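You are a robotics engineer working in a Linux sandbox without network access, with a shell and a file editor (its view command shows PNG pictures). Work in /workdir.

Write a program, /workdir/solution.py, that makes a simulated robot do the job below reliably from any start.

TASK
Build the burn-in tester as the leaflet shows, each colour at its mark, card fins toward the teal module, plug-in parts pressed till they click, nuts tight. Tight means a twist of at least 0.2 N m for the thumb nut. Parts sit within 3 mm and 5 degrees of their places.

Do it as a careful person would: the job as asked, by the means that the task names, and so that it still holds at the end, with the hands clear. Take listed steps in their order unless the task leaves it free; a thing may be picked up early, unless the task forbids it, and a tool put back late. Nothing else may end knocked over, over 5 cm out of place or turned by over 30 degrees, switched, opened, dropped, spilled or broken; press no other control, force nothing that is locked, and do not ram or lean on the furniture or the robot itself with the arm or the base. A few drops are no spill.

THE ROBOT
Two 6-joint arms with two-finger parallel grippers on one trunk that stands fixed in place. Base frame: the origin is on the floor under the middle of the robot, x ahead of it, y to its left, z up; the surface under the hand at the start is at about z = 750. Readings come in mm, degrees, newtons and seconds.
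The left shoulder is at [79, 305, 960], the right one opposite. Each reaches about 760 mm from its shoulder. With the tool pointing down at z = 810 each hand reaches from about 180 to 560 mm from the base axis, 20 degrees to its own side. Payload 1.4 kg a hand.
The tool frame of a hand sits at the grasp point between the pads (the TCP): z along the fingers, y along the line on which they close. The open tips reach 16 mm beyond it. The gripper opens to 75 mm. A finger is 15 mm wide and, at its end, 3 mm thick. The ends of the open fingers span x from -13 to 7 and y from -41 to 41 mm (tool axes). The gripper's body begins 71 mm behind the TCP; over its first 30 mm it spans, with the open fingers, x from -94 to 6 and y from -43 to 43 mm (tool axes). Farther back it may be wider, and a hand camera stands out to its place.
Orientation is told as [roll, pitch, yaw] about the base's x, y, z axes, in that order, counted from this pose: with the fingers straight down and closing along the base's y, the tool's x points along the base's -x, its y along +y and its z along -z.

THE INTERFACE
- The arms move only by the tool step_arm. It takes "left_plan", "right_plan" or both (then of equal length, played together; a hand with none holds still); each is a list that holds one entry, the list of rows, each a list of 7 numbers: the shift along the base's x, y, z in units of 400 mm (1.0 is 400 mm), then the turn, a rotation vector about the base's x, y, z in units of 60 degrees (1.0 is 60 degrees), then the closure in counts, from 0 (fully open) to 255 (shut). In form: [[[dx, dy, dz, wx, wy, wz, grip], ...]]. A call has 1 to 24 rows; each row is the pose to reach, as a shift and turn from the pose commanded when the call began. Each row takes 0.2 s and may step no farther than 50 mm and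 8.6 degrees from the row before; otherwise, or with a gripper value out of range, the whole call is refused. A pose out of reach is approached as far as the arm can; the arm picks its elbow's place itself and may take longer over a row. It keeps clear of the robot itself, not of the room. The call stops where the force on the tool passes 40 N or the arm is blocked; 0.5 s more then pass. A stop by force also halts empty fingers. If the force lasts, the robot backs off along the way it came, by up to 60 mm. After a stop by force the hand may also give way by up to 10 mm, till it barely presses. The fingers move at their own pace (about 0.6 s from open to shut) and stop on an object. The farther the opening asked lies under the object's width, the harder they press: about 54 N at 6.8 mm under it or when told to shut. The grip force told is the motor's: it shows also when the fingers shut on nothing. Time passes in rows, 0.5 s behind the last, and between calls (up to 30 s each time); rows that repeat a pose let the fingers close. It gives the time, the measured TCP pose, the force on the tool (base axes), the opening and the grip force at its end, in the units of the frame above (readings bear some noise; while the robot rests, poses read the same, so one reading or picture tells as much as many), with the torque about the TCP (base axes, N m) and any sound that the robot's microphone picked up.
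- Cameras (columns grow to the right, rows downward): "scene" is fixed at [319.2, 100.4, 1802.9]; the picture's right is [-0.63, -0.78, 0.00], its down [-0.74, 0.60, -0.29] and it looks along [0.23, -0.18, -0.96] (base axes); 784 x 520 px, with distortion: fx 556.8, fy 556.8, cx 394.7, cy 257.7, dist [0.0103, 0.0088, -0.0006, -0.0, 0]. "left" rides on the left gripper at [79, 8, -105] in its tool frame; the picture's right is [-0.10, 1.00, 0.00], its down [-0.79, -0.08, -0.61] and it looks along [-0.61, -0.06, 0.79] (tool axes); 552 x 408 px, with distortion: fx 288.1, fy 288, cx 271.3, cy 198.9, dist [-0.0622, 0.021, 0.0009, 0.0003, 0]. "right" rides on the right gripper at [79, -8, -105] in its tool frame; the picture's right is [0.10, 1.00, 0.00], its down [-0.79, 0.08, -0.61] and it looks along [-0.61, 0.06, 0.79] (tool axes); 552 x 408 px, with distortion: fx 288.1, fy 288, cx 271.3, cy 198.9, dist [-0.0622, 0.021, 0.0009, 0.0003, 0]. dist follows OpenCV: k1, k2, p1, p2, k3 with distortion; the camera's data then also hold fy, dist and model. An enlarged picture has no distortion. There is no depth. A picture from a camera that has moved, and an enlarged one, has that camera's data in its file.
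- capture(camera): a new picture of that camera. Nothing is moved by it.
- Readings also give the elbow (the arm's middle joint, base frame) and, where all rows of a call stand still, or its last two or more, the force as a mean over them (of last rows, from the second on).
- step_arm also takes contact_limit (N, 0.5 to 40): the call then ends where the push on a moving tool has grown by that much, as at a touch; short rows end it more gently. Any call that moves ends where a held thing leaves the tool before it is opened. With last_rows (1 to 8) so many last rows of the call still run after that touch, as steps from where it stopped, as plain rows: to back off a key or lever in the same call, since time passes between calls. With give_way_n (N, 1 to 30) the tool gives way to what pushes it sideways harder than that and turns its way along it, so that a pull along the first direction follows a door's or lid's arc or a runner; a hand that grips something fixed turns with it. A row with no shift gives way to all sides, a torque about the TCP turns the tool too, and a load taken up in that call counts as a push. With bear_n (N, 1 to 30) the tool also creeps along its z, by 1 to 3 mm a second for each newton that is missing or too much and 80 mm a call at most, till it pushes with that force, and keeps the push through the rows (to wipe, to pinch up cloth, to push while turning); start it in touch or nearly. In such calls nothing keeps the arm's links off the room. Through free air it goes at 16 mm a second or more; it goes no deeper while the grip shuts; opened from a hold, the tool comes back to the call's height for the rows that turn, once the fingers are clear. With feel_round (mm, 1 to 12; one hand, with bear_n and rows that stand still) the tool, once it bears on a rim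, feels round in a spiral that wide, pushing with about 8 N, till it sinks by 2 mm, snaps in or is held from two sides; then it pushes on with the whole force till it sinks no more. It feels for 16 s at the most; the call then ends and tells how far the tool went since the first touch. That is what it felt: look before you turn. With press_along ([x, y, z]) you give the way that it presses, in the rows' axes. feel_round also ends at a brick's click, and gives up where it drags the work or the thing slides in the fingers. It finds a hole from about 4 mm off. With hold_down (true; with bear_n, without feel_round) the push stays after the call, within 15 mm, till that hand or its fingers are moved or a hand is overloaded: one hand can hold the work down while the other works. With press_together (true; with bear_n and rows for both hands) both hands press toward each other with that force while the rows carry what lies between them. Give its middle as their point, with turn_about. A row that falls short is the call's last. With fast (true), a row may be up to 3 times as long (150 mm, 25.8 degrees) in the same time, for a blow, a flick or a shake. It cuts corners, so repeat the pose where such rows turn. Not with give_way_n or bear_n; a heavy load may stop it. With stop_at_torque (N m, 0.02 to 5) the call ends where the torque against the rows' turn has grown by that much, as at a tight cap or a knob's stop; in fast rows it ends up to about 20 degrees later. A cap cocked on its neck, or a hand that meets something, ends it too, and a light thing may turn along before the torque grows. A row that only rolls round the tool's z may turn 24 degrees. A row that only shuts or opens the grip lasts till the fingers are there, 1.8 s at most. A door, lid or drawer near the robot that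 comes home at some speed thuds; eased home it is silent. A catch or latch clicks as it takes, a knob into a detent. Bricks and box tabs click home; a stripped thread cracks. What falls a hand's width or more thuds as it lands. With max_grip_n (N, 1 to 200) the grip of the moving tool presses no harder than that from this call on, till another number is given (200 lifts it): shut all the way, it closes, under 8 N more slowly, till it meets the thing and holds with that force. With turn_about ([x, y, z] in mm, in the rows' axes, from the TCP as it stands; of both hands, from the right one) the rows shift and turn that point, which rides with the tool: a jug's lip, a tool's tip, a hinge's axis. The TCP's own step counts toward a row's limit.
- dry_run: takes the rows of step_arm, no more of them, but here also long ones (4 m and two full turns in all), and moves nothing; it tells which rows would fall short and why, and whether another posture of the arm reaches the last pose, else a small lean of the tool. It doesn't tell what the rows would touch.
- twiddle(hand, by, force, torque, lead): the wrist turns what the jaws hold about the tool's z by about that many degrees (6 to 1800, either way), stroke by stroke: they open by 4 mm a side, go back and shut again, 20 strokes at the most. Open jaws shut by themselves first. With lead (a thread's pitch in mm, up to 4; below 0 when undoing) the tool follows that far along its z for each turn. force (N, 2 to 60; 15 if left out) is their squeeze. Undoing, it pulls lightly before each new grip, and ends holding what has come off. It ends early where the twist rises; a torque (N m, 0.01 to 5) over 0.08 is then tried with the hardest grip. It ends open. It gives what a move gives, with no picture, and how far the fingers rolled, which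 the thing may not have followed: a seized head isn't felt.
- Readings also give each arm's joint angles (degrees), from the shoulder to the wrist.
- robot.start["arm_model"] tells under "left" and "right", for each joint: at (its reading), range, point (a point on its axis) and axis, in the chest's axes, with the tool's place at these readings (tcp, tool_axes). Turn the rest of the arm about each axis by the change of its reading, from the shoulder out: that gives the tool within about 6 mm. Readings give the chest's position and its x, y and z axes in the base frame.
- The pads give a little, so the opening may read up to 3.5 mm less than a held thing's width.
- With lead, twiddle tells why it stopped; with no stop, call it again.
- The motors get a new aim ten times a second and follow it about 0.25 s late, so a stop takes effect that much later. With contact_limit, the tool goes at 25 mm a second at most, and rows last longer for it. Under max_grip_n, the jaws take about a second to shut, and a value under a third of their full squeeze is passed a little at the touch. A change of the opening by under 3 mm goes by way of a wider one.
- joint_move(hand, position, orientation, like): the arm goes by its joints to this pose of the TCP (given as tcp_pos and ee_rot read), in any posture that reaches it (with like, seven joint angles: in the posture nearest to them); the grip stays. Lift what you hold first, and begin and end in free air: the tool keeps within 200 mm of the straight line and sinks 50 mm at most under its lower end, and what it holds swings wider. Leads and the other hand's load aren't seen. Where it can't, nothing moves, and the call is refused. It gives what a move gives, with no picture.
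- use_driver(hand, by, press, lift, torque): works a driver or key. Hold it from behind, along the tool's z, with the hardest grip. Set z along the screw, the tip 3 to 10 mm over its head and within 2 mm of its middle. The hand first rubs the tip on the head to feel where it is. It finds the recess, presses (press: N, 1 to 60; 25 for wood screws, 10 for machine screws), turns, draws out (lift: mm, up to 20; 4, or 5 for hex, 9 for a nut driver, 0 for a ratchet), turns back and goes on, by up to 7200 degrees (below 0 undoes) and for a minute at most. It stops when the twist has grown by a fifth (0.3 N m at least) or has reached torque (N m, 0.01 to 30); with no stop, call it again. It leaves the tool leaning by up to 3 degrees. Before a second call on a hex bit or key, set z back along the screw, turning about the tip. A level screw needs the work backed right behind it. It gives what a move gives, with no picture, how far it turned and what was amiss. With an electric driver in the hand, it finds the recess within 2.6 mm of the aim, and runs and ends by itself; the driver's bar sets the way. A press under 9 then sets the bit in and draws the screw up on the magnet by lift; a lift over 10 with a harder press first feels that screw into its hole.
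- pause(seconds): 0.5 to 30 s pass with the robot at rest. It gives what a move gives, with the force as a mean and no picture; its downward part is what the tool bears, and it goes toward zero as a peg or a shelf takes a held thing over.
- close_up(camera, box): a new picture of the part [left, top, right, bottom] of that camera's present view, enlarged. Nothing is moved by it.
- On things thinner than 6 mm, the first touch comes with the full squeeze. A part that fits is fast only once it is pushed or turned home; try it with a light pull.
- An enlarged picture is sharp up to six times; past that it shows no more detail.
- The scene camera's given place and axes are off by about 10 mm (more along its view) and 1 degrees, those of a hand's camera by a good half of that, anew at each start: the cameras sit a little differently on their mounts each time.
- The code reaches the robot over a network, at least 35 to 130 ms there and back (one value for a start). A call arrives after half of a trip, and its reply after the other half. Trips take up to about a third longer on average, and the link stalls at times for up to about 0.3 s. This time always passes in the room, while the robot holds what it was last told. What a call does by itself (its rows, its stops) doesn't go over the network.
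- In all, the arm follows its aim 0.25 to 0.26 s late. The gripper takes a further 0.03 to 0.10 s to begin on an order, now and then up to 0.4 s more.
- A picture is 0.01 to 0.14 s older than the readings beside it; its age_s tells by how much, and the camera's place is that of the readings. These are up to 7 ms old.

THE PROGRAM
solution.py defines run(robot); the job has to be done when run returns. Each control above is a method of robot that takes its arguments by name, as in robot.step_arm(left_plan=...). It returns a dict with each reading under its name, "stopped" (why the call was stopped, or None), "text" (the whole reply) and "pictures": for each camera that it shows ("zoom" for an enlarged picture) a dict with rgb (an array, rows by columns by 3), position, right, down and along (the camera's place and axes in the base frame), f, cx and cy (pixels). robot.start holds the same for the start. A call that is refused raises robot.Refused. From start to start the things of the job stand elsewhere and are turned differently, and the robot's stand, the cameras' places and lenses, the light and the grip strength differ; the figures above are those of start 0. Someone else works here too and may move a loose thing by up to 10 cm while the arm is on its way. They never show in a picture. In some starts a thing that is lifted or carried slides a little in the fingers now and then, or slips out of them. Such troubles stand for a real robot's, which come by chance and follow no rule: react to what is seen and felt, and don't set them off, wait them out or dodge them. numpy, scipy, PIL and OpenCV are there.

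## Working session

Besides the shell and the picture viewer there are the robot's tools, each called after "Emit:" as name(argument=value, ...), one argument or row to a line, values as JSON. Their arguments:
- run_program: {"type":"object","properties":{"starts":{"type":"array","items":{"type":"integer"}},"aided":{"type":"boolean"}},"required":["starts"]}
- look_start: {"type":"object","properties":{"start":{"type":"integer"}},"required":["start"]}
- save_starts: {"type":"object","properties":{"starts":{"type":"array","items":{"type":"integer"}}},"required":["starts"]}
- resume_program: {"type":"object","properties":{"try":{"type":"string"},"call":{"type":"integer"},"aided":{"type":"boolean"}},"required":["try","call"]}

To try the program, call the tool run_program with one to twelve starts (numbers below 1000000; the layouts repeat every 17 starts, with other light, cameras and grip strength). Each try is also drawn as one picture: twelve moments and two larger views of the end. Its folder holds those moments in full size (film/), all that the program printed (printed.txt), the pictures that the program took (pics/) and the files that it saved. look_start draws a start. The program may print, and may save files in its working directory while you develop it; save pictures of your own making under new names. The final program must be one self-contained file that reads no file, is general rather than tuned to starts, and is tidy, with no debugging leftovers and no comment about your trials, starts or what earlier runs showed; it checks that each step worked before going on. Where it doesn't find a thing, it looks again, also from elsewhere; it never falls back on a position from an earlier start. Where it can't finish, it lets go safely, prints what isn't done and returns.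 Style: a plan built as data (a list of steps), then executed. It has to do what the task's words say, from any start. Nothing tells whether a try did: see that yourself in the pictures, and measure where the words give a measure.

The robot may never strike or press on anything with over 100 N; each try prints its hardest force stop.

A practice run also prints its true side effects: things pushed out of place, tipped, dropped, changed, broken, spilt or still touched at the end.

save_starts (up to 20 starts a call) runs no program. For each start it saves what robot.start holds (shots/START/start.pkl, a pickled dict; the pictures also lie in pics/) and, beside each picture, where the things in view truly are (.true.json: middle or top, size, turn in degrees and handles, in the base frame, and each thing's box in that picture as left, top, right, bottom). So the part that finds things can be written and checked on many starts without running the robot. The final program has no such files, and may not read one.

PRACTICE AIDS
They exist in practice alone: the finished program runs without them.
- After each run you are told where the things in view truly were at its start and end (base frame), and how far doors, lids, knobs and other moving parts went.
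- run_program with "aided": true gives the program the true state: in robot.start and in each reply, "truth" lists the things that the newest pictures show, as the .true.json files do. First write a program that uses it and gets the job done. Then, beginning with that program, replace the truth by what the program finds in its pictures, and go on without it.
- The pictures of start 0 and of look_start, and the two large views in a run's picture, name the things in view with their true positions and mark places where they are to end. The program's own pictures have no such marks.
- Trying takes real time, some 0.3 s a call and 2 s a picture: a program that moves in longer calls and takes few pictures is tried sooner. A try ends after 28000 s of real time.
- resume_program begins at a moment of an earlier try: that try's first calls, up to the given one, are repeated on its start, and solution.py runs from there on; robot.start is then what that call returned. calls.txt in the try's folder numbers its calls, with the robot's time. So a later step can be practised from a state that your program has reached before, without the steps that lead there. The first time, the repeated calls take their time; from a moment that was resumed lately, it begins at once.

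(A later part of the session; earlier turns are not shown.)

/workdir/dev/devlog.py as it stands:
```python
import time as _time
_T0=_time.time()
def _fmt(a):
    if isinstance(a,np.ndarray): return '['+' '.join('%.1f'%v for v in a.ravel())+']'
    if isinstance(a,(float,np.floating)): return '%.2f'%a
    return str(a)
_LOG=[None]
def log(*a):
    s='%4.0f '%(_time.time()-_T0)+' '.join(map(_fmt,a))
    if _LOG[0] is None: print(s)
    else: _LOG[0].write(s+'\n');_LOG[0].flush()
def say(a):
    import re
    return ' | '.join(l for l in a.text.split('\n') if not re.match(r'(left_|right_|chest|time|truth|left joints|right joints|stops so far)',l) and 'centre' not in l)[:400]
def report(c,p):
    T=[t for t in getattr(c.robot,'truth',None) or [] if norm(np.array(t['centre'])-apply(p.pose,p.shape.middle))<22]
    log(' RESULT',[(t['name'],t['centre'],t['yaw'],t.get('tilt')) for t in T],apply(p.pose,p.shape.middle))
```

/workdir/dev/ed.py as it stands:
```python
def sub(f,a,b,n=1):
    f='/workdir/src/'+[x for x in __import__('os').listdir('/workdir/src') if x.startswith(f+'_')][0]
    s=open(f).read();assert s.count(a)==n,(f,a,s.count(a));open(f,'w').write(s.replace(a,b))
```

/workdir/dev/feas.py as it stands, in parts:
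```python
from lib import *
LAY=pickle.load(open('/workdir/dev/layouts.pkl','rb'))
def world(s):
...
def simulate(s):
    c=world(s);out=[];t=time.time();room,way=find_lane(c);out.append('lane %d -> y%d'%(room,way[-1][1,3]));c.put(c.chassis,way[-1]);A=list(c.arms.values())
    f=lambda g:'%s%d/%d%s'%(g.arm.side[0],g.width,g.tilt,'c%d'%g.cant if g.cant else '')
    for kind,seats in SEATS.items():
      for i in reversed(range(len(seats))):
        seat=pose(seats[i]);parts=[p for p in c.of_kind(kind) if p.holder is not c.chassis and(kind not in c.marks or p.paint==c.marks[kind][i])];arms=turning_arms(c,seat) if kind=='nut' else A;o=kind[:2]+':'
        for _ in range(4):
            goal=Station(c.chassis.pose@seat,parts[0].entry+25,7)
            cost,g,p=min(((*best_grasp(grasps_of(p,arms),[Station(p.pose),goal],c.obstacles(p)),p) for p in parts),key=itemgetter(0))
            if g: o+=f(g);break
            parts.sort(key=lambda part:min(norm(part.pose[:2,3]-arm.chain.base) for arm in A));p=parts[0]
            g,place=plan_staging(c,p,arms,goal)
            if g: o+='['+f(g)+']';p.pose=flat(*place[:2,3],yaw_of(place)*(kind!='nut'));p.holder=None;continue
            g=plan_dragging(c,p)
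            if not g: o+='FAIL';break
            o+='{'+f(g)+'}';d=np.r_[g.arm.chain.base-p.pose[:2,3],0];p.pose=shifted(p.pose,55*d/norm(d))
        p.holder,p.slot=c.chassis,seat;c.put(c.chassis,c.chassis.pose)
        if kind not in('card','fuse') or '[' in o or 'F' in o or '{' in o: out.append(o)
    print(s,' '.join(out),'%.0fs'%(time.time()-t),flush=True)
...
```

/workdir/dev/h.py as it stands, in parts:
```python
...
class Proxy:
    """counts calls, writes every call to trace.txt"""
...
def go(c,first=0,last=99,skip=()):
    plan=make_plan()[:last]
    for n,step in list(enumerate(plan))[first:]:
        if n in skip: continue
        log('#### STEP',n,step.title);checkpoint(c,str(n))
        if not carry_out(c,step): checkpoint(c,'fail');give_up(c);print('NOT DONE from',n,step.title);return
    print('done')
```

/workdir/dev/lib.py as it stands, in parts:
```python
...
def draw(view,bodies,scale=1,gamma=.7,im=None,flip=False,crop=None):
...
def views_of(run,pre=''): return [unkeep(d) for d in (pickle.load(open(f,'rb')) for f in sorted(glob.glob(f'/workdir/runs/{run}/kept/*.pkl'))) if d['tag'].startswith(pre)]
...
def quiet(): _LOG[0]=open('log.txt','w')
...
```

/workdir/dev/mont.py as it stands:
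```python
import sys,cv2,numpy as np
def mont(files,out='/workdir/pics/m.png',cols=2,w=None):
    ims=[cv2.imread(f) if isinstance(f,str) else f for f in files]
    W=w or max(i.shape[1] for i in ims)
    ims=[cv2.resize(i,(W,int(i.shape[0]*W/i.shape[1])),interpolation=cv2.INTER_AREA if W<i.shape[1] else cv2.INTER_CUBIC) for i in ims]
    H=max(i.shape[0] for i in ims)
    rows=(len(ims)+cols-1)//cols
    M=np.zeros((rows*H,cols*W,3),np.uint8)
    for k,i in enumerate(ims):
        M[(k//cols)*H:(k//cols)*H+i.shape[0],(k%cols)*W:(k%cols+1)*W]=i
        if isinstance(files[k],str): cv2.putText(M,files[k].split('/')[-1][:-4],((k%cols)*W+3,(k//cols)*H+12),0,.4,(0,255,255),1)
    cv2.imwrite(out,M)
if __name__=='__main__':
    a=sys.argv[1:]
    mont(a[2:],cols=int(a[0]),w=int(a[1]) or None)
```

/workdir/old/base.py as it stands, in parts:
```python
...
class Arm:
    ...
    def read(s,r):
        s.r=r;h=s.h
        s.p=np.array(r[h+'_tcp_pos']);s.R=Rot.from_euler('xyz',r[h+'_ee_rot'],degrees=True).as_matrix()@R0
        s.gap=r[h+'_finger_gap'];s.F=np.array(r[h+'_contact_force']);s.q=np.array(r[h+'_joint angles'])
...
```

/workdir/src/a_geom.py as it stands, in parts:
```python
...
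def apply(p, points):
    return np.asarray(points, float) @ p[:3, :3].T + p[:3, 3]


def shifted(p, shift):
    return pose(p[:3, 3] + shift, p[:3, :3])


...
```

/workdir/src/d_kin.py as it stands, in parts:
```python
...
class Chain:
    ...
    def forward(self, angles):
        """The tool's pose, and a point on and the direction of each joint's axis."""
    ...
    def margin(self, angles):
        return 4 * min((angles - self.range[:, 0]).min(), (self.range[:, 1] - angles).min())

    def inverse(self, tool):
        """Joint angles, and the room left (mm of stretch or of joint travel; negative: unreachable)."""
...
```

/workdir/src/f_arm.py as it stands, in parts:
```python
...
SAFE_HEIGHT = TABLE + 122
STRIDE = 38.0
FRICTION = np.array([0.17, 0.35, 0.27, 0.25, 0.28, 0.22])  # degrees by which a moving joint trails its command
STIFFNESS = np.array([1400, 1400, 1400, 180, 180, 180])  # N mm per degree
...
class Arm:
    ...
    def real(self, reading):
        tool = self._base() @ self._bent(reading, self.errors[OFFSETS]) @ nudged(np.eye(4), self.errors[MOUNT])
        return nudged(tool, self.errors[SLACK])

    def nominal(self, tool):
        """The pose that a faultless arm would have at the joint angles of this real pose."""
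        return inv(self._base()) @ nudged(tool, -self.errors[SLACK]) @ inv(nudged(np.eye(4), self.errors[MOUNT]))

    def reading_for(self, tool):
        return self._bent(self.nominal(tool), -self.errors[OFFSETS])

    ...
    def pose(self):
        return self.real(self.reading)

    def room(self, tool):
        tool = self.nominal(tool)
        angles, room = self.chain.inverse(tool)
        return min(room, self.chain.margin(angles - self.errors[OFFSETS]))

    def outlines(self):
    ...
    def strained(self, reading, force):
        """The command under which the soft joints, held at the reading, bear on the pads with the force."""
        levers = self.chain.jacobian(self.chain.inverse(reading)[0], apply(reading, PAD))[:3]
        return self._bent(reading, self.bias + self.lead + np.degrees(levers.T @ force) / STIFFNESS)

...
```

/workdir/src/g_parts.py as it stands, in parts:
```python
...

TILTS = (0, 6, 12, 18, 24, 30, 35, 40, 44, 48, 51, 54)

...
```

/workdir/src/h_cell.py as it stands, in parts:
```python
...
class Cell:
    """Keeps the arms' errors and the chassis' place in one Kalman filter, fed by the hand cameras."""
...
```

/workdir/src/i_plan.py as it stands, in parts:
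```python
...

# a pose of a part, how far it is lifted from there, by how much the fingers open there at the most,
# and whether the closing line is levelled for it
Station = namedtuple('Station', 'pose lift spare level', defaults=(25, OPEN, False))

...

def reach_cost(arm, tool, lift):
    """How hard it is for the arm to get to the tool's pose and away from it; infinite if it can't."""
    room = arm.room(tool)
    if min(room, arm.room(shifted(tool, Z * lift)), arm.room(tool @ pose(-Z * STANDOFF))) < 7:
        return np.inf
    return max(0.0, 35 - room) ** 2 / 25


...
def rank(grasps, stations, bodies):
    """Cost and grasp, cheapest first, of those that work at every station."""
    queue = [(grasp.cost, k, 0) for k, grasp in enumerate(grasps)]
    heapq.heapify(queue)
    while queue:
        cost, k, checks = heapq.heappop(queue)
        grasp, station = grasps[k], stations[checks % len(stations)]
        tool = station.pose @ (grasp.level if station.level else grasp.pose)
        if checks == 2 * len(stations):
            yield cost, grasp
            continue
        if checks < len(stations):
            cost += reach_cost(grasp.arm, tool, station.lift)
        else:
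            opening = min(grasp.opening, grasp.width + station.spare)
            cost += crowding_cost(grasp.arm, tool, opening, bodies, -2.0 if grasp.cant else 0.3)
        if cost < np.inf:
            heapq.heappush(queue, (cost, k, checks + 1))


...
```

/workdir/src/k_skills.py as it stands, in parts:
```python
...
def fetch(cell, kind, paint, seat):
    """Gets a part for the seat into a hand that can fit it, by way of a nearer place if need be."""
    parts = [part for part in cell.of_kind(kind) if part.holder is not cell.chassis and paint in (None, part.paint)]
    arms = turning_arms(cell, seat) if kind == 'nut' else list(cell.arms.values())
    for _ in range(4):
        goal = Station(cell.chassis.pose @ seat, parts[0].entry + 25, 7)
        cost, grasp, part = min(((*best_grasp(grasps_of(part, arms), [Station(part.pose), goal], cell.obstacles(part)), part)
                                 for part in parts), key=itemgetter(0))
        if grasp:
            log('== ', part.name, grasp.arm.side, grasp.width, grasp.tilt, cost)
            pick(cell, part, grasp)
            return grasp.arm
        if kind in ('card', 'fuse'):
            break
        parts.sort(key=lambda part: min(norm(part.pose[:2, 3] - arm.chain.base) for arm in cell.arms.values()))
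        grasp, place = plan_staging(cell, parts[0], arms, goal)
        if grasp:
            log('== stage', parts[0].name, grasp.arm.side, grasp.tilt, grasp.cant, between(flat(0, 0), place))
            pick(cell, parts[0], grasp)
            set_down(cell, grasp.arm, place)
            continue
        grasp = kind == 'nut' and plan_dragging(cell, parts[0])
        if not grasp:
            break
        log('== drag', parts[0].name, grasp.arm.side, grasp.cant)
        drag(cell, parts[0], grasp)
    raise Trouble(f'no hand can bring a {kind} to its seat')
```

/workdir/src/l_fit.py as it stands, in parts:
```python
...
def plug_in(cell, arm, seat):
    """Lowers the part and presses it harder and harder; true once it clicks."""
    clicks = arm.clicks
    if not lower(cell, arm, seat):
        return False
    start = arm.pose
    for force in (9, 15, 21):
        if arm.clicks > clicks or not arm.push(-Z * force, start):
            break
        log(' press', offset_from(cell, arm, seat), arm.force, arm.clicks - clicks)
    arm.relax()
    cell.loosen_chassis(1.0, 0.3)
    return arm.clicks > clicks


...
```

```bash
cd /workdir
python3 - <<'E'
import sys;sys.path.insert(0,'/workdir/dev')
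from ed import sub
sub('f',"""        tool = self.nominal(tool)
        angles, room = self.chain.inverse(tool)
        return min(room, self.chain.margin(angles - self.errors[OFFSETS]))
""","""        \"\"\"How far the pose is from the limits of the arm's stretch, of its joints and of the robot's stand.\"\"\"
        angles, room = self.chain.inverse(self.nominal(tool))
        if room < 0:
            return room
        angles = angles - self.errors[OFFSETS]
        lens = apply(self.chain.forward(angles)[0], self.given_camera[:3, 3])
        return min(room, self.chain.margin(angles), 2 * (lens[[0, 2]] - STAND).max())
""")
sub('f',"STRIDE = 38.0\n","STAND = (192.0, 868.0)  # a hand camera has to be farther ahead or higher than this\nSTRIDE = 38.0\n")
sub('i',"""# a pose of a part, how far it is lifted from there, by how much the fingers open there at the most,
# and whether the closing line is levelled for it
Station = namedtuple('Station', 'pose lift spare level', defaults=(25, OPEN, False))""",
"""# a pose of a part, how far it is lifted from there, by how much the fingers open there at the most,
# how hard it is pressed there and whether the closing line is levelled for it
Station = namedtuple('Station', 'pose lift spare press level', defaults=(25, OPEN, 0, False))""")
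sub('i',"""def reach_cost(arm, tool, lift):
    \"\"\"How hard it is for the arm to get to the tool's pose and away from it; infinite if it can't.\"\"\"
    room = arm.room(tool)
    if min(room, arm.room(shifted(tool, Z * lift)), arm.room(tool @ pose(-Z * STANDOFF))) < 7:
        return np.inf
    return max(0.0, 35 - room) ** 2 / 25
""","""def reach_cost(arm, tool, station):
    \"\"\"How hard it is for the arm to get to the tool's pose, to press there and to get away; infinite if it can't.\"\"\"
    room = arm.room(tool)
    if room < 7 or min(arm.room(shifted(tool, Z * station.lift)), arm.room(tool @ pose(-Z * STANDOFF))) < 7:
        return np.inf
    pressing = arm.room(arm.real(arm.strained(arm.reading_for(tool), -Z * station.press))) if station.press else room
    return max(0.0, 35 - room) ** 2 / 25 + max(0.0, -pressing)
""")
sub('i',"reach_cost(grasp.arm, tool, station.lift)","reach_cost(grasp.arm, tool, station)")
sub('g',"TILTS = (0, 6, 12, 18, 24, 30,","PRESSES = (9, 15, 21)  # N, one after the other till a part clicks\nTILTS = (0, 6, 12, 18, 21, 24, 30,")
sub('k',"Station(cell.chassis.pose @ seat, parts[0].entry + 25, 7)","Station(cell.chassis.pose @ seat, parts[0].entry + 25, 7, PRESSES[-1] * (kind not in ('bar', 'nut')))")
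sub('l',"for force in (9, 15, 21):","for force in PRESSES:")
s=open('/workdir/dev/feas.py').read().replace("parts[0].entry+25,7)","parts[0].entry+25,7,21*(kind not in('bar','nut')))");open('/workdir/dev/feas.py','w').write(s)
E
(python3 dev/feas.py 0 1 2 3 4 5 6 7 8 > /tmp/f1 & python3 dev/feas.py 9 10 11 12 13 14 15 16 > /tmp/f2; wait; cat /tmp/f1 /tmp/f2)
cat > solution.py <<'E'
import sys;sys.path.insert(0,'/workdir/dev')
from h import *
import lib
lib.ATTEMPTS=2
def run(robot):
    quiet();go(Cell(Proxy(robot)),skip=range(8,20))
E
```

```text
0 lane 18 -> y-74 mo:r30/24 mo:r30/24 re:r28/12 re:r28/18 fa:l60/40 fa:l60/21 ba:[r23/12c31]r22/0 nu:[r24/51]r24/0 nu:{r0/0c-60}[r24/51]l24/0 8s
1 lane 4 -> y-16 mo:r30/24 mo:r30/24 re:r28/12 re:r28/24 fa:l60/24 fa:l60/18 ba:[r23/12c-19]r22/12 nu:[r24/51]r24/0 nu:[r24/51]l24/0 14s
2 lane 3 -> y-19 mo:r30/24 mo:r30/24 re:r28/12 re:r28/24 fa:l60/35 fa:l15/54 ba:[r23/12c-19]r22/12 nu:[r24/40]r24/0 nu:[r24/51]l24/0 18s
3 lane 26 -> y-70 mo:r30/21 mo:r30/24 re:r28/12 re:[r28/51]l28/12 fa:l60/40 fa:l60/44 ba:[r23/0c-21]r22/0 nu:[r24/44]r24/0 nu:{r0/0c-50}[r24/48]l24/0 14s
4 lane 2 -> y-15 mo:r30/24 mo:r30/24 re:r28/12 re:r28/24 fa:l60/30 fa:l60/30 ba:[r23/12c-21]r22/12 nu:[r24/51]r24/0 nu:[r24/51]l24/0 12s
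5 lane 21 -> y-48 mo:r30/21 mo:r30/24 re:r28/12 re:r28/21 fa:l60/30 fa:l60/35 ba:[r23/12c-19]r22/0 nu:[r24/51]r24/0 nu:{r0/0c-50}[r24/48]l24/0 14s
6 lane 33 -> y-42 mo:r30/21 mo:r30/24 re:r28/12 re:r28/21 fa:l60/40 fa:l60/48 ba:[r23/6c-21]r22/0 nu:[r24/48]r24/0 nu:[r24/51]l24/0 10s
7 lane 14 -> y-33 mo:r30/21 mo:r30/24 re:r28/12 re:r28/24 fa:l60/30 fa:l60/35 ba:[r23/24c-16]r22/12 nu:[r24/44]r24/0 nu:[r24/51]l24/0 12s
8 lane 25 -> y-74 mo:r30/21 mo:r30/24 re:r28/18 re:r28/21 fa:l60/40 fa:l60/35 ba:[r23/6c-16]r22/0 nu:[r24/40]r24/0 nu:[r24/51]l24/0 10s
9 lane 28 -> y-69 mo:r30/21 mo:r30/24 re:r28/12 re:r28/21 fa:l60/40 fa:l60/40 ba:[r23/12c-21]r22/0 nu:[r24/48]r24/0 nu:[r24/48]l24/0 8s
10 lane 28 -> y-101 mo:r30/21 mo:r30/24 re:r28/12 re:r28/21 fa:l60/54 fa:[r60/66]r60/12 ba:[r23/0c-21]r22/0 nu:[r24/44]r24/0 nu:[r24/44]r24/0 8s
11 lane -13 -> y-18 mo:r30/24 mo:r30/30 re:r28/12 re:r28/24 fa:l60/40 fa:l60/44 ba:[r23/0c-21]r22/12 nu:[r24/44]r24/0 nu:[r24/48]l24/0 16s
12 lane 35 -> y-82 mo:r30/21 mo:r30/24 re:r28/12 re:r28/18 fa:l60/40 fa:l60/35 ba:[r23/0c-21]r22/0 nu:[r24/40]r24/0 nu:[r24/48]r24/0 10s
13 lane 30 -> y-88 mo:r30/21 mo:r30/24 re:r28/12 re:r28/18 fa:l60/44 fa:l60/35 ba:[r23/0c-21]r22/0 nu:[r24/48]r24/0 nu:[r24/51]r24/0 8s
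14 lane 36 -> y-70 mo:r30/21 mo:r30/24 re:r28/12 re:r28/18 fa:l60/40 fa:l60/44 ba:[r23/0c-21]r22/0 nu:[r24/48]r24/0 nu:[r24/48]l24/0 6s
15 lane 25 -> y-85 mo:r30/21 mo:r30/24 re:r28/18 re:[r28/44]l28/12 fa:l60/40 fa:l60/35 ba:[r23/0c-21]r22/0 nu:[r24/44]r24/0 nu:[r24/48]r24/0 9s
16 lane 24 -> y-69 mo:r30/21 mo:r30/24 re:r28/18 re:r28/24 fa:l60/35 fa:l60/48 ba:[r23/21c21]r22/0 nu:[r24/40]r24/0 nu:[r24/48]l24/0 7s
```

Emit:
run_program(
  starts=[0,3,11],
  aided=true,
)

```text
start 0: the program ran to its end; ended at 668 s after 387 calls; force stops 0; side effects: none; picture: runs/027_start0/film.png
truly, at the start (base frame, mm): retaining bar middle [696.0, -336.0, 766.0], turned -83.0 degrees; fan cartridge middle [590.0, 283.0, 784.0], turned -56.0 degrees; fan cartridge middle [643.0, 203.0, 784.0], turned -56.0 degrees; plug-in relay middle [554.0, -280.0, 767.0], turned -127.0 degrees; plug-in relay middle [562.0, -387.0, 767.0], turned -125.0 degrees; power module middle [614.0, -304.0, 763.0], turned -98.0 degrees; network module middle [619.0, -240.0, 763.0], turned -76.0 degrees; red computer card middle [474.0, 170.0, 786.0], turned -90.0 degrees; yellow computer card middle [473.0, 106.0, 786.0], turned -90.0 degrees; green computer card middle [474.0, 234.0, 786.0], turned -90.0 degrees; white computer card middle [473.0, 138.0, 786.0], turned -90.0 degrees; orange computer card middle [474.0, 202.0, 786.0], turned -90.0 degrees; purple blade fuse middle [479.0, -288.0, 764.0], turned -109.0 degrees; orange blade fuse middle [491.0, -254.0, 764.0], turned -109.0 degrees; orange blade fuse middle [467.0, -322.0, 764.0], turned -109.0 degrees; purple blade fuse middle [444.0, -391.0, 764.0], turned -109.0 degrees
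truly, at the end (base frame, mm): retaining bar middle [415.0, -71.0, 834.0], turned -92.0 degrees; fan cartridge middle [590.0, 283.0, 784.0], turned -56.0 degrees; fan cartridge middle [643.0, 203.0, 784.0], turned -56.0 degrees; plug-in relay middle [464.0, 32.0, 780.0], turned -92.0 degrees; plug-in relay middle [458.0, -179.0, 780.0], turned -92.0 degrees; power module middle [361.0, 36.0, 776.0], turned -91.0 degrees; network module middle [355.0, -176.0, 777.0], turned -92.0 degrees; red computer card middle [474.0, 170.0, 786.0], turned -90.0 degrees; yellow computer card middle [473.0, 106.0, 786.0], turned -90.0 degrees; green computer card middle [474.0, 234.0, 786.0], turned -90.0 degrees; white computer card middle [473.0, 138.0, 786.0], turned -90.0 degrees; orange computer card middle [474.0, 202.0, 786.0], turned -90.0 degrees; purple blade fuse middle [479.0, -288.0, 764.0], turned -109.0 degrees; orange blade fuse middle [491.0, -254.0, 764.0], turned -109.0 degrees; orange blade fuse middle [467.0, -322.0, 764.0], turned -109.0 degrees; purple blade fuse middle [444.0, -391.0, 764.0], turned -109.0 degrees
fit relay 1 of 2: the relay is not where it was
fit nut 1 of 2: the nut is not where it was
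fit nut 1 of 2: the nut is not where it was
NOT DONE from 23 fit nut 1 of 2

start 3: the program ran to its end; ended at 337 s after 232 calls; force stops 0; side effects: none; picture: runs/027_start3/film.png
truly, at the start (base frame, mm): retaining bar middle [653.0, -340.0, 766.0], turned -87.0 degrees; fan cartridge middle [693.0, 201.0, 784.0], turned -95.0 degrees; fan cartridge middle [684.0, 106.0, 784.0], turned -95.0 degrees; plug-in relay middle [545.0, -410.0, 767.0], turned -63.0 degrees; plug-in relay middle [695.0, -491.0, 767.0], turned -97.0 degrees; power module middle [582.0, -343.0, 763.0], turned -82.0 degrees; network module middle [575.0, -286.0, 763.0], turned -102.0 degrees; red computer card middle [539.0, 189.0, 786.0], turned -97.0 degrees; yellow computer card middle [531.0, 126.0, 786.0], turned -97.0 degrees; green computer card middle [546.0, 253.0, 786.0], turned -97.0 degrees; white computer card middle [535.0, 157.0, 786.0], turned -97.0 degrees; orange computer card middle [543.0, 221.0, 786.0], turned -97.0 degrees; purple blade fuse middle [455.0, -319.0, 764.0], turned -91.0 degrees; orange blade fuse middle [456.0, -283.0, 764.0], turned -91.0 degrees; orange blade fuse middle [455.0, -355.0, 764.0], turned -91.0 degrees; purple blade fuse middle [454.0, -427.0, 764.0], turned -91.0 degrees
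truly, at the end (base frame, mm): retaining bar middle [337.0, -355.0, 754.0], turned -61.0 degrees; fan cartridge middle [693.0, 201.0, 784.0], turned -95.0 degrees; fan cartridge middle [684.0, 106.0, 784.0], turned -95.0 degrees; plug-in relay middle [462.0, -174.0, 780.0], turned -91.0 degrees; plug-in relay middle [464.0, 38.0, 780.0], turned -90.0 degrees; power module middle [361.0, 39.0, 776.0], turned -90.0 degrees; network module middle [359.0, -173.0, 776.0], turned -90.0 degrees; red computer card middle [539.0, 189.0, 786.0], turned -97.0 degrees; yellow computer card middle [531.0, 126.0, 786.0], turned -97.0 degrees; green computer card middle [546.0, 253.0, 786.0], turned -97.0 degrees; white computer card middle [535.0, 157.0, 786.0], turned -97.0 degrees; orange computer card middle [543.0, 221.0, 786.0], turned -97.0 degrees; purple blade fuse middle [455.0, -319.0, 764.0], turned -91.0 degrees; orange blade fuse middle [456.0, -283.0, 764.0], turned -91.0 degrees; orange blade fuse middle [455.0, -355.0, 764.0], turned -91.0 degrees; purple blade fuse middle [454.0, -427.0, 764.0], turned -91.0 degrees
fit bar 1 of 1: the bar has moved
fit bar 1 of 1: the bar has moved
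NOT DONE from 20 fit bar 1 of 1

start 11: the program ran to its end; ended at 762 s after 411 calls; force stops 0; side effects: none; picture: runs/027_start11/film.png
truly, at the start (base frame, mm): retaining bar middle [655.0, -404.0, 766.0], turned -81.0 degrees; fan cartridge middle [691.0, 224.0, 784.0], turned -110.0 degrees; fan cartridge middle [658.0, 134.0, 784.0], turned -110.0 degrees; plug-in relay middle [579.0, -401.0, 767.0], turned -77.0 degrees; plug-in relay middle [522.0, -491.0, 767.0], turned -99.0 degrees; power module middle [645.0, -278.0, 763.0], turned -88.0 degrees; network module middle [568.0, -265.0, 763.0], turned -83.0 degrees; red computer card middle [495.0, 191.0, 786.0], turned -106.0 degrees; yellow computer card middle [477.0, 129.0, 786.0], turned -106.0 degrees; green computer card middle [512.0, 253.0, 786.0], turned -106.0 degrees; white computer card middle [486.0, 160.0, 786.0], turned -106.0 degrees; orange computer card middle [503.0, 222.0, 786.0], turned -106.0 degrees; purple blade fuse middle [435.0, -200.0, 764.0], turned -89.0 degrees; orange blade fuse middle [435.0, -164.0, 764.0], turned -89.0 degrees; orange blade fuse middle [435.0, -236.0, 764.0], turned -89.0 degrees; purple blade fuse middle [436.0, -308.0, 764.0], turned -89.0 degrees
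truly, at the end (base frame, mm): retaining bar middle [405.0, -31.0, 834.0], turned -92.0 degrees; fan cartridge middle [691.0, 224.0, 784.0], turned -110.0 degrees; fan cartridge middle [658.0, 134.0, 784.0], turned -110.0 degrees; plug-in relay middle [455.0, 74.0, 780.0], turned -92.0 degrees; plug-in relay middle [448.0, -138.0, 780.0], turned -92.0 degrees; power module middle [352.0, 77.0, 776.0], turned -92.0 degrees; network module middle [345.0, -135.0, 776.0], turned -92.0 degrees; red computer card middle [495.0, 191.0, 786.0], turned -106.0 degrees; yellow computer card middle [477.0, 129.0, 786.0], turned -106.0 degrees; green computer card middle [512.0, 253.0, 786.0], turned -106.0 degrees; white computer card middle [486.0, 160.0, 786.0], turned -106.0 degrees; orange computer card middle [503.0, 222.0, 786.0], turned -106.0 degrees; purple blade fuse middle [420.0, -225.0, 764.0], turned -82.0 degrees; orange blade fuse middle [414.0, -189.0, 764.0], turned -81.0 degrees; orange blade fuse middle [425.0, -261.0, 764.0], turned -82.0 degrees; purple blade fuse middle [435.0, -332.0, 764.0], turned -82.0 degrees
done
```

```bash
cd /workdir
sed -n '/STEP 20/,$p' runs/027_start11/log.txt | grep -v "locate" | cut -c1-330 | grep -v "chassis 0\.\|in hand\|loose"
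```

```text
 520 #### STEP 20 fit bar 1 of 1
 520 CHECKPOINT 20 213
 521 == stage bar right 0 -19 [350.0 -310.0 0.0 0.0 0.0 0.0]
 530 inspect bar right 0.86 170 [-6.0 -5.7 0.8 -0.1 -0.1 -0.2]
 534  at [0.3 -0.8 2.1 0.1 -0.3 0.1] [-1.3 -0.8 1.6]
 535  gripped [0.7 -1.0 2.4 -0.2 -0.0 -0.4] 22.60
 539  lifted 22.60
 548  set down [1.4 -1.6 2.8 -0.5 -0.4 0.2] [-1.0 1.4 3.3] 22.60
 553 ==  bar right 22 12 6.22
 556 inspect bar right 0.96 271 [0.4 -0.2 0.6 0.3 -0.1 -0.1]
 560  at [-1.8 -0.0 0.4 -0.3 -0.1 -0.2] [0.4 -2.5 3.5]
 562  gripped [-0.5 -1.6 0.2 0.3 0.4 -0.2] 21.10
 565  lifted 21.10
 586  settled [0.0 0.0 0.0] [-0.4 -0.5 23.3 -0.2 -0.0 -0.1]
 589  in [0.4 -0.1 9.9 0.1 0.2 0.1] [-0.3 -0.8 0.5]
 591  down [1.2 0.8 2.0 0.4 -0.2 0.1] [-0.6 0.2 -0.5] 4
 595  laid [0.8 0.2 1.1 0.1 0.2 0.1]
 595  hops 0
 601  SEATED bar 0.98 [0.1 -0.3 -1.0 0.9 0.5 0.1]
 601  RESULT [('retaining bar', [405.0, -30.0, 834.0], -91.0, 0)] [407.9 -46.2 834.1]
 601 #### STEP 21 fit nut 2 of 2
 601 CHECKPOINT 21 254
 603 == stage nut right 44 0 [350.0 -310.0 0.0 0.0 0.0 30.0]
 613 inspect nut right 0.61 66 [-0.4 -7.0 2.3 0.0 -0.5 0.0]
 616  at [1.5 1.4 4.5 0.0 -0.3 0.3] [8.2 -0.7 -0.8]
 619  gripped [1.6 -1.1 2.3 -0.1 -0.4 -0.1] 23.20
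 622  lifted 23.20
 633  set down [0.1 -1.8 2.0 -0.3 0.0 -0.2] [-1.4 -0.4 6.3] 23.20
 638 ==  nut right 24.50 0 6.00
 644 inspect nut right 0.80 78 [-2.2 -0.4 -0.8 -0.1 -0.2 0.5]
 647  at [0.2 0.6 0.3 -0.1 0.3 0.3] [0.4 -1.2 0.9]
 648  gripped [-0.0 0.6 -0.1 -0.1 0.2 0.2] 24.40
 650  lifted 24.40
 677  settled [0.0 0.0 0.0] [2.1 1.3 16.1 0.3 -0.3 -0.1]
 679  on [0.7 0.5 10.1 0.0 -0.1 0.0]
 699  turned 5.22 1.02 24.30
 702  hops 0
 705  RESULT [] [402.7 -125.0 845.6]
 705 #### STEP 22 tighten nut 2 of 2
 705 CHECKPOINT 22 295
 729  stroke 0 [0.4 -3.1 0.3 -1.0 0.5 0.1] 25.30 None
 742  stroke 1 [0.3 -1.6 0.9 -0.6 0.4 0.4] 24.40 None
 757  stroke 2 [0.0 -1.4 1.0 -0.4 0.8 0.4] 23.70 None
 770  stroke 3 [0.6 -2.7 0.9 -0.5 0.2 0.1] 24.60 None
 782  stroke 4 [0.5 -2.0 0.4 -0.7 0.3 -0.0] 25.20 None
 794  stroke 5 [0.2 -1.6 0.8 -0.5 0.4 -0.0] 25.10 None
 809  stroke 6 [0.2 -1.5 -0.7 -0.3 0.5 0.2] 23.70 None
 825  stroke 7 [0.8 -2.2 0.1 -0.5 0.4 0.4] 23.70 None
 840  stroke 8 [1.1 -3.7 0.5 -0.8 0.4 0.3] 23.60 None
 856  stroke 9 [0.7 -2.1 0.3 -0.5 0.4 0.4] 23.60 None
 870  stroke 10 [4.9 -3.0 1.2 -0.8 -0.7 43.0] 23.60 stopped in row 10 (right hand): the torque grew by the amount asked; the commanded pose is now the measured one
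 949  twiddle fingers rolled: 92.0 | strokes: 3 | stopped: the grip shut on nothing
 953   resync [-2.2 -2.1 2.3 -0.2 -0.4 -0.5]
 955  SEATED nut 0.99 [0.7 -0.4 0.7 -2.3 -4.0 -0.0]
 955 #### STEP 23 fit nut 1 of 2
 955 CHECKPOINT 23 331
 959 == stage nut right 48 0 [380.0 140.0 0.0 0.0 0.0 0.0]
 971 inspect nut right 0.68 73 [1.1 -4.8 2.6 -0.3 -0.6 -0.0]
 975  at [-1.2 -1.7 1.1 -0.2 -0.1 -0.2] [-16.9 1.0 2.9]
 981  gripped [-1.1 -2.2 2.1 0.0 -0.1 0.0] 23.10
 984  lifted 23.10
 998  set down [-2.9 -0.4 0.7 -0.1 0.2 0.4] [-1.0 -2.3 3.6] 23.10
1004 ==  nut left 24.50 0 6.00
1020 inspect nut left 0.78 76 [-5.1 -3.6 1.8 0.0 -0.0 -1.1]
1023  at [1.2 -0.1 0.5 -0.0 0.0 -0.1] [-2.2 2.0 2.9]
1024  gripped [0.8 -0.2 0.5 0.0 0.1 -0.2] 24.40
1027  lifted 24.40
1057  settled [0.0 0.0 0.0] [0.0 -0.3 13.4 -0.2 -0.1 0.1]
1061  on [1.0 1.5 7.1 -0.5 0.5 0.5]
1085  turned 6.98 0.51 24.30
1089  hops 0
1092  RESULT [] [411.7 33.4 845.6]
1092 #### STEP 24 tighten nut 1 of 2
1092 CHECKPOINT 24 373
1100   resync [-1.7 -0.2 2.3 0.1 0.2 -0.4]
1115  stroke 0 [-2.8 -3.3 0.5 -0.3 -0.2 -0.1] 25.30 None
1127  stroke 1 [-1.5 -2.9 2.4 -0.2 -0.3 0.2] 24.80 None
1143  stroke 2 [-0.8 -2.4 1.8 -0.6 -0.4 0.2] 23.60 None
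1156  stroke 3 [-0.8 -1.9 2.6 -0.3 -0.7 0.1] 23.80 None
1171  stroke 4 [-1.2 -2.6 1.6 -0.1 -0.4 -0.1] 23.70 None
1186  stroke 5 [-0.6 -2.1 1.8 -0.4 -0.5 0.1] 24.40 None
1201  stroke 6 [-0.6 -2.0 3.3 -0.1 -0.8 0.3] 25.20 None
1219  stroke 7 [-0.7 -2.3 2.1 -0.4 -1.0 -0.1] 25.20 None
1235  stroke 8 [-1.0 -2.8 1.0 -0.3 -0.9 0.1] 24.10 None
1252  stroke 9 [0.4 -1.3 3.0 -0.3 -0.4 -0.0] 23.70 None
1265  stroke 10 [-1.1 2.6 2.5 0.5 -0.7 53.3] 25.20 stopped in row 9 (left hand): the torque grew by the amount asked; the commanded pose is now the measured one
1311  twiddle stopped: the force on the tool changed by as much as was asked; the commanded pose is now the measured one | fingers rolled: 27.0 | strokes: 1
1315   resync [-0.1 3.4 -3.7 0.5 0.8 0.4]
1317  SEATED nut 0.95 [1.0 -0.4 0.8 -2.6 -2.9 0.0]
1317 #### STEP 25 take the hands away
1317 CHECKPOINT 25 410
```

```bash
cd /workdir; awk '($1>=322 && $1<=331)||($1>=403 && $1<=410)' runs/027_start11/trace.txt | cut -c1-420; ls runs/027_start11 runs/027_start11/film
```

```text
322 step_arm {'right_plan': '11 rows to [4.5, -4.9, 2.3, -5.4, -9.7, 166.9, 255.0]', 'fast': True, 'max_grip_n': 14, 'stop_at_torque': 0.2} -> t483.0 [403.7, -104.4, 859.5] [2.1, 1.4, -66.9] F[1.0, 1.3, -0.1] T[0.0, -0.04, 0.04] g23.6/16.2 
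323 step_arm {'right_plan': '11 rows to [-4.5, 4.9, -2.3, 5.4, 9.7, -166.9, 136.0]', 'fast': True} -> t486.0 [402.3, -99.2, 857.7] [-3.4, -2.6, 125.0] F[6.8, 2.9, 0.3] T[0.05, 0.12, -0.1] g34.6/0.1 
324 step_arm {'right_plan': '11 rows to [4.5, -4.9, 2.3, -5.4, -9.7, 166.9, 255.0]', 'fast': True, 'max_grip_n': 14, 'stop_at_torque': 0.2} -> t489.7 [406.9, -104.9, 858.9] [3.3, -1.7, -24.4] F[4.5, 2.3, 0.2] T[0.0, 0.09, 0.1] g23.6/11.4 stopped in row 10 (right hand): the torque grew by the amount asked; the commanded pose is now the measured one
325 step_arm {'right_plan': '3 rows to [3.6, -0.5, -2.0, -0.1, -0.1, 0.3, 255.0]'} -> t490.9 [407.8, -105.9, 858.0] [3.0, -1.4, -24.4] F[-3.4, -1.4, -0.5] T[0.1, -0.14, -0.02] g23.6/11.0 
326 step_arm {'right_plan': '1 rows to [0.0, 0.0, 0.0, 0.0, 0.0, 0.0, 136.0]', 'max_grip_n': 200} -> t492.1 [407.8, -106.6, 858.2] [3.0, -1.3, -24.5] F[-3.9, -1.7, 0.1] T[0.0, 0.0, -0.01] g34.5/0.1 
327 step_arm {'right_plan': '16 rows to [-7.6, 5.6, -1.6, -2.5, -3.9, 91.7, 136.0]'} -> t495.9 [402.0, -100.6, 853.8] [-0.2, -3.7, 67.5] F[3.8, 2.7, -0.3] T[-0.07, 0.06, -0.06] g34.5/0.1 
328 twiddle {'hand': 'right', 'by': 200, 'force': 20, 'torque': 0.35} -> t547.0 [418.3, -119.2, 853.5] [4.4, -1.4, -40.0] F[1.8, -0.1, 0.3] T[-0.04, 0.02, 0.02] g0.0/17.9 fingers rolled: 92.0 | strokes: 3 | stopped: the grip shut on nothing
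329 step_arm {'right_plan': '1 rows to [0.0, 0.0, 0.0, 0.0, 0.0, 0.0, 119.0]'} -> t548.1 [418.5, -118.9, 854.2] [4.4, -1.2, -40.0] F[-1.2, -0.7, -0.6] T[-0.06, 0.0, 0.0] g40.0/0.1 
330 step_arm {'right_plan': '5 rows to [1.6, 1.2, 57.7, 0.4, -0.2, 0.7, 119.0]'} -> t549.7 [418.9, -117.2, 907.0] [4.3, -0.7, -39.5] F[-0.7, -0.5, -0.3] T[-0.03, -0.05, 0.02] g40.0/0.2 
331 close_up {'camera': 'right', 'box': [108, 0, 418, 229]} -> 
403 step_arm {'left_plan': '11 rows to [7.2, -2.2, -0.6, 6.9, -3.2, 167.1, 255.0]', 'fast': True, 'max_grip_n': 14, 'stop_at_torque': 0.2} -> t714.1 [416.1, 60.9, 862.3] [-2.5, 2.5, -82.4] F[-2.9, 2.3, 0.0] T[-0.01, 0.18, -0.01] g25.2/13.3 stopped in row 9 (left hand): the torque grew by the amount asked; the commanded pose is now the measured one
404 step_arm {'left_plan': '3 rows to [1.4, -2.2, 4.1, -0.2, -0.6, -0.2, 255.0]'} -> t715.2 [416.3, 60.2, 863.2] [-2.5, 2.5, -82.6] F[0.4, 0.3, -0.8] T[0.06, 0.03, 0.0] g25.1/13.2 
405 step_arm {'left_plan': '1 rows to [0.0, 0.0, 0.0, 0.0, 0.0, 0.0, 136.0]', 'max_grip_n': 200} -> t716.5 [417.4, 58.8, 864.1] [-2.3, 2.3, -82.6] F[0.3, 0.8, -0.4] T[0.03, -0.02, -0.03] g35.1/0.1 
406 step_arm {'left_plan': '14 rows to [-4.4, -3.1, -0.2, 2.2, -1.8, 81.4, 136.0]'} -> t719.9 [412.7, 53.4, 863.5] [1.2, 2.3, -1.2] F[3.3, -3.1, 0.0] T[0.09, 0.02, 0.02] g35.1/0.2 
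407 twiddle {'hand': 'left', 'by': 200, 'force': 20, 'torque': 0.35} -> t753.9 [413.6, 58.4, 896.6] [-0.8, 2.7, -52.3] F[-2.0, 1.1, -1.0] T[0.04, -0.01, -0.01] g74.8/0.0 stopped: the force on the tool changed by as much as was asked; the commanded pose is now the measured one | fingers rolled: 27.0 | strokes: 1
408 step_arm {'left_plan': '1 rows to [0.0, 0.0, 0.0, 0.0, 0.0, 0.0, 119.0]'} -> t755.0 [413.3, 58.1, 895.4] [-0.8, 2.6, -52.5] F[1.6, -1.5, 1.1] T[0.0, 0.04, 0.06] g39.9/0.1 
409 step_arm {'left_plan': '5 rows to [-0.8, -1.8, 57.3, -3.9, -5.8, -0.1, 119.0]'} -> t756.6 [412.5, 54.9, 952.1] [1.3, -4.0, -52.9] F[10.3, -6.3, 3.4] T[0.07, 0.02, -0.03] g39.9/0.1 
410 close_up {'camera': 'left', 'box': [141, 0, 392, 185]} -> 
runs/027_start11:
calls.txt
ck_0.pkl
ck_1.pkl
ck_2.pkl
ck_20.pkl
ck_21.pkl
ck_22.pkl
ck_23.pkl
ck_24.pkl
ck_25.pkl
ck_3.pkl
ck_4.pkl
ck_5.pkl
ck_6.pkl
ck_7.pkl
film
film.png
kept
log.txt
pics
printed.txt
solution.py
trace.txt

runs/027_start11/film:
00_0s.png
01_37s.png
02_50s.png
03_88s.png
04_133s.png
05_167s.png
06_232s.png
07_290s.png
08_405s.png
09_608s.png
10_676s.png
11_762s.png
```

View /workdir/runs/027_start11/film.png

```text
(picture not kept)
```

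```bash
cd /workdir; sed -n '/STEP 20/,$p' runs/027_start3/log.txt | grep -v "locate [cfn]" | cut -c1-150; echo; sed -n '/STEP 7/,/STEP 20/p' runs/027_start0/log.txt | grep -v "locate [cfnb]" | head -12 | cut -c1-150;  sed -n '/STEP 20/,$p' runs/027_start0/log.txt | grep -v "locate [cfb]\|chassis 0\.\|in hand\|loose\|stroke [1-8]" | cut -c1-170
```

```text
 478 #### STEP 20 fit bar 1 of 1
 478 CHECKPOINT 20 193
 479 == stage bar right 0 -16 [380.0 -340.0 0.0 0.0 0.0 0.0]
 490 inspect bar right 0.96 194 [0.1 2.8 -0.5 0.4 0.0 0.1]
 493  at [0.5 1.7 -0.3 0.0 -0.0 0.1] [-7.4 -0.9 2.1]
 496  gripped [0.2 0.4 0.4 0.0 -0.1 -0.1] 22.70
 500  lifted 22.70
 509  set down [-0.7 -0.6 1.9 0.2 0.0 -0.1] [-5.1 -0.7 2.9] 22.70
 513 ==  bar right 22 12 6.22
 517 inspect bar right 0.78 225 [0.0 16.3 -0.0 0.3 0.0 -0.1]
 517 TROUBLE fit bar 1 of 1 the bar has moved
 551   locate bar rest 0.98 0.96 0.93 158 [643.6 -346.1 -1.0 -0.0 -0.1 2.0]
 554   locate bar 0.92 0.88 0.78 240 [384.3 -342.0 -0.1 0.1 -0.2 0.3]
 557 ==  bar right 22 12 6.22
 563 inspect bar right 0.77 130 [-21.2 12.6 -1.9 0.5 -0.2 2.0]
 563 TROUBLE fit bar 1 of 1 the bar has moved
 563 CHECKPOINT fail 227

 404 #### STEP 7 fit relay 1 of 2
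 404 CHECKPOINT 7 161
 404 ==  relay right 28 18 3.00
 409 inspect relay right 0.01 2 [3.3 1.7 0.2 -0.0 0.1 2.4]
 412 inspect relay right 0.18 23 [-46.2 -2.7 -0.2 -0.0 -0.0 18.6]
 412 TROUBLE fit relay 1 of 2 the relay is not where it was
 453   locate relay 0.65 0.79 0.84 108 [551.6 -360.4 -0.7 0.2 0.0 -32.8]
 455 ==  relay right 28 18 3.00
 461 inspect relay right 0.95 138 [2.1 -2.0 -1.1 -0.3 -0.3 0.3]
 464  at [1.1 0.7 1.1 -0.0 -0.1 -0.0] [-10.7 1.0 1.1]
 468  gripped [-0.9 -0.2 -1.1 -0.2 -0.1 0.3] 27.00
 470  lifted 27.00
 515 #### STEP 20 fit bar 1 of 1
 515 CHECKPOINT 20 205
 516 == stage bar right 12 31 [380.0 -340.0 0.0 0.0 0.0 165.0]
 523 inspect bar right 0.92 239 [-1.0 -1.9 1.1 -0.8 -0.5 -0.3]
 526  at [0.9 0.2 3.6 -0.0 -0.2 0.3] [-9.4 1.2 0.8]
 528  gripped [1.3 0.4 3.5 -0.0 -0.1 0.2] 22.20
 532  lifted 22.20
 548  set down [1.9 0.0 8.5 -0.4 -0.2 0.1] [-0.4 0.3 9.1] 22.00
 552 ==  bar right 22 12 6.22
 562 inspect bar right 0.93 243 [2.1 -1.9 -0.9 -0.9 0.3 -0.2]
 565  at [0.8 -0.4 1.1 0.0 0.1 -0.2] [-0.7 0.7 5.2]
 566  gripped [0.8 0.3 1.5 -0.1 0.1 0.1] 21.30
 568  lifted 21.30
 592  settled [0.0 0.0 0.0] [0.2 -0.5 22.2 0.1 -0.0 0.1]
 594  in [-0.3 -0.4 7.7 -0.4 0.2 -0.0] [-2.3 -1.8 -0.9]
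 596  down [0.6 0.4 0.3 -0.1 0.3 -0.0] [0.1 0.2 -0.5] 4
 602  laid [0.6 0.3 0.1 0.1 0.4 -0.2]
 602  hops 0
 607  SEATED bar 0.99 [-0.1 0.2 -0.0 0.4 -0.0 -0.0]
 607  RESULT [('retaining bar', [416.0, -71.0, 834.0], -91.0, 0)] [407.0 -71.8 834.1]
 607 #### STEP 21 fit nut 2 of 2
 607 CHECKPOINT 21 242
 610 == stage nut right 51 0 [380.0 -310.0 0.0 0.0 0.0 0.0]
 618 inspect nut right 0.65 70 [2.7 1.1 0.9 -0.3 -0.7 -0.0]
 622  at [0.7 -0.3 2.0 -0.0 -0.5 0.0] [-7.8 -0.6 2.1]
 625  gripped [1.4 0.2 1.9 -0.1 -0.1 0.0] 24.10
 627  lifted 24.10
 637  set down [-1.0 -0.1 1.2 -0.0 -0.1 -0.3] [-1.2 -0.3 6.7] 24.10
 642 ==  nut right 24.50 0 6.00
 647 inspect nut right 0.83 81 [-2.3 -0.4 -0.8 -0.2 -0.2 0.2]
 651  at [-0.3 -0.3 0.1 -0.0 0.0 0.0] [-0.8 -0.1 1.5]
 652  gripped [-0.8 -0.4 0.1 -0.2 0.1 0.0] 23.20
 654  lifted 23.20
 680  settled [0.0 0.0 0.0] [-0.3 0.1 14.4 -0.0 0.1 -0.0]
 682  on [-0.2 0.4 5.5 -0.2 0.3 0.2]
 704  turned 4.67 0.57 23.20
 707  hops 0
 711  RESULT [] [405.3 -150.7 845.6]
 711 #### STEP 22 tighten nut 2 of 2
 711 CHECKPOINT 22 281
 735  stroke 0 [0.7 -3.0 0.4 -0.5 0.0 0.2] 23.80 None
 858  stroke 9 [-0.3 0.2 1.8 -0.3 -0.0 0.2] 25.10 None
 923  twiddle fingers rolled: 39.0 | strokes: 1 | stopped: the grip shut on nothing
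 927   resync [2.4 -1.0 -1.1 -0.6 -0.4 -0.2]
 929  SEATED nut 0.99 [0.9 -0.1 0.7 -1.1 -4.8 -0.0]
 929 #### STEP 23 fit nut 1 of 2
 929 CHECKPOINT 23 319
 930 == drag nut right -60
 939 inspect nut right 0.81 82 [1.9 1.9 1.4 0.1 -0.2 -0.0]
 943  over [0.3 1.1 6.3 0.1 -0.1 0.1]
 945  touch [-0.5 1.0 -1.7 -0.4 0.5 -0.2] [3.4 1.5 2.6]
 949  dragged [-59.7 -19.4 -15.3 -0.8 2.0 -0.1] [4.2 2.1 2.6]
 987   locate nut 0.92 0.95 0.93 93 [764.4 -99.5 -0.2 0.0 -0.0 0.1]
 988 == drag nut right -60
 999 inspect nut right 0.76 77 [1.7 2.5 0.8 0.2 -0.2 0.0]
1003  over [-0.1 -0.3 4.2 -0.0 0.3 -0.1]
1005  touch [0.6 -0.5 -1.0 0.1 0.1 -0.1] [4.9 2.3 0.5]
1010  dragged [-58.2 -17.3 -13.9 -0.8 1.7 0.0] [4.8 1.4 -0.4]
1047   locate nut 0.77 0.77 0.55 54 [748.6 -109.1 -0.0 -0.0 -0.1 0.1]
1048 == drag nut right -50
1059 inspect nut right 0.34 35 [3.9 7.2 0.9 0.1 -0.0 0.4]
1061 inspect nut right 0.39 41 [4.6 8.4 0.4 0.1 -0.1 0.3]
1061 TROUBLE fit nut 1 of 2 the nut is not where it was
1097   locate nut 0.84 0.77 0.51 50 [748.5 -109.1 0.0 -0.0 -0.0 0.1]
1099   locate nut 0.77 0.77 0.53 52 [748.6 -109.1 0.0 -0.0 -0.1 0.2]
1100 == drag nut right -50
1109 inspect nut right 0.33 34 [3.7 8.3 1.0 0.1 0.0 0.5]
1111 inspect nut right 0.37 39 [4.6 10.0 0.0 0.1 -0.0 0.7]
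1111 TROUBLE fit nut 1 of 2 the nut is not where it was
1111 CHECKPOINT fail 381
```

```bash
cd /workdir; cat > /tmp/a.py <<'E'
import sys;sys.path.insert(0,'/workdir/dev')
from h import *
V=[v for v in views_of('027_start3','inspect bar')][1:]+[v for v in views_of('027_start0','inspect relay')][1:3]+[v for v in views_of('027_start0','inspect nut')][2:]
ims=[]
for v in V[:9]:
    im=draw(v,v.d.get('bodies',[]),flip=True);cv2.putText(im,v.tag,(3,14),0,.5,(0,255,255),1);ims.append(im)
mont(ims,cols=3,w=480)
E
python3 /tmp/a.py
```

```text
(no output)
```

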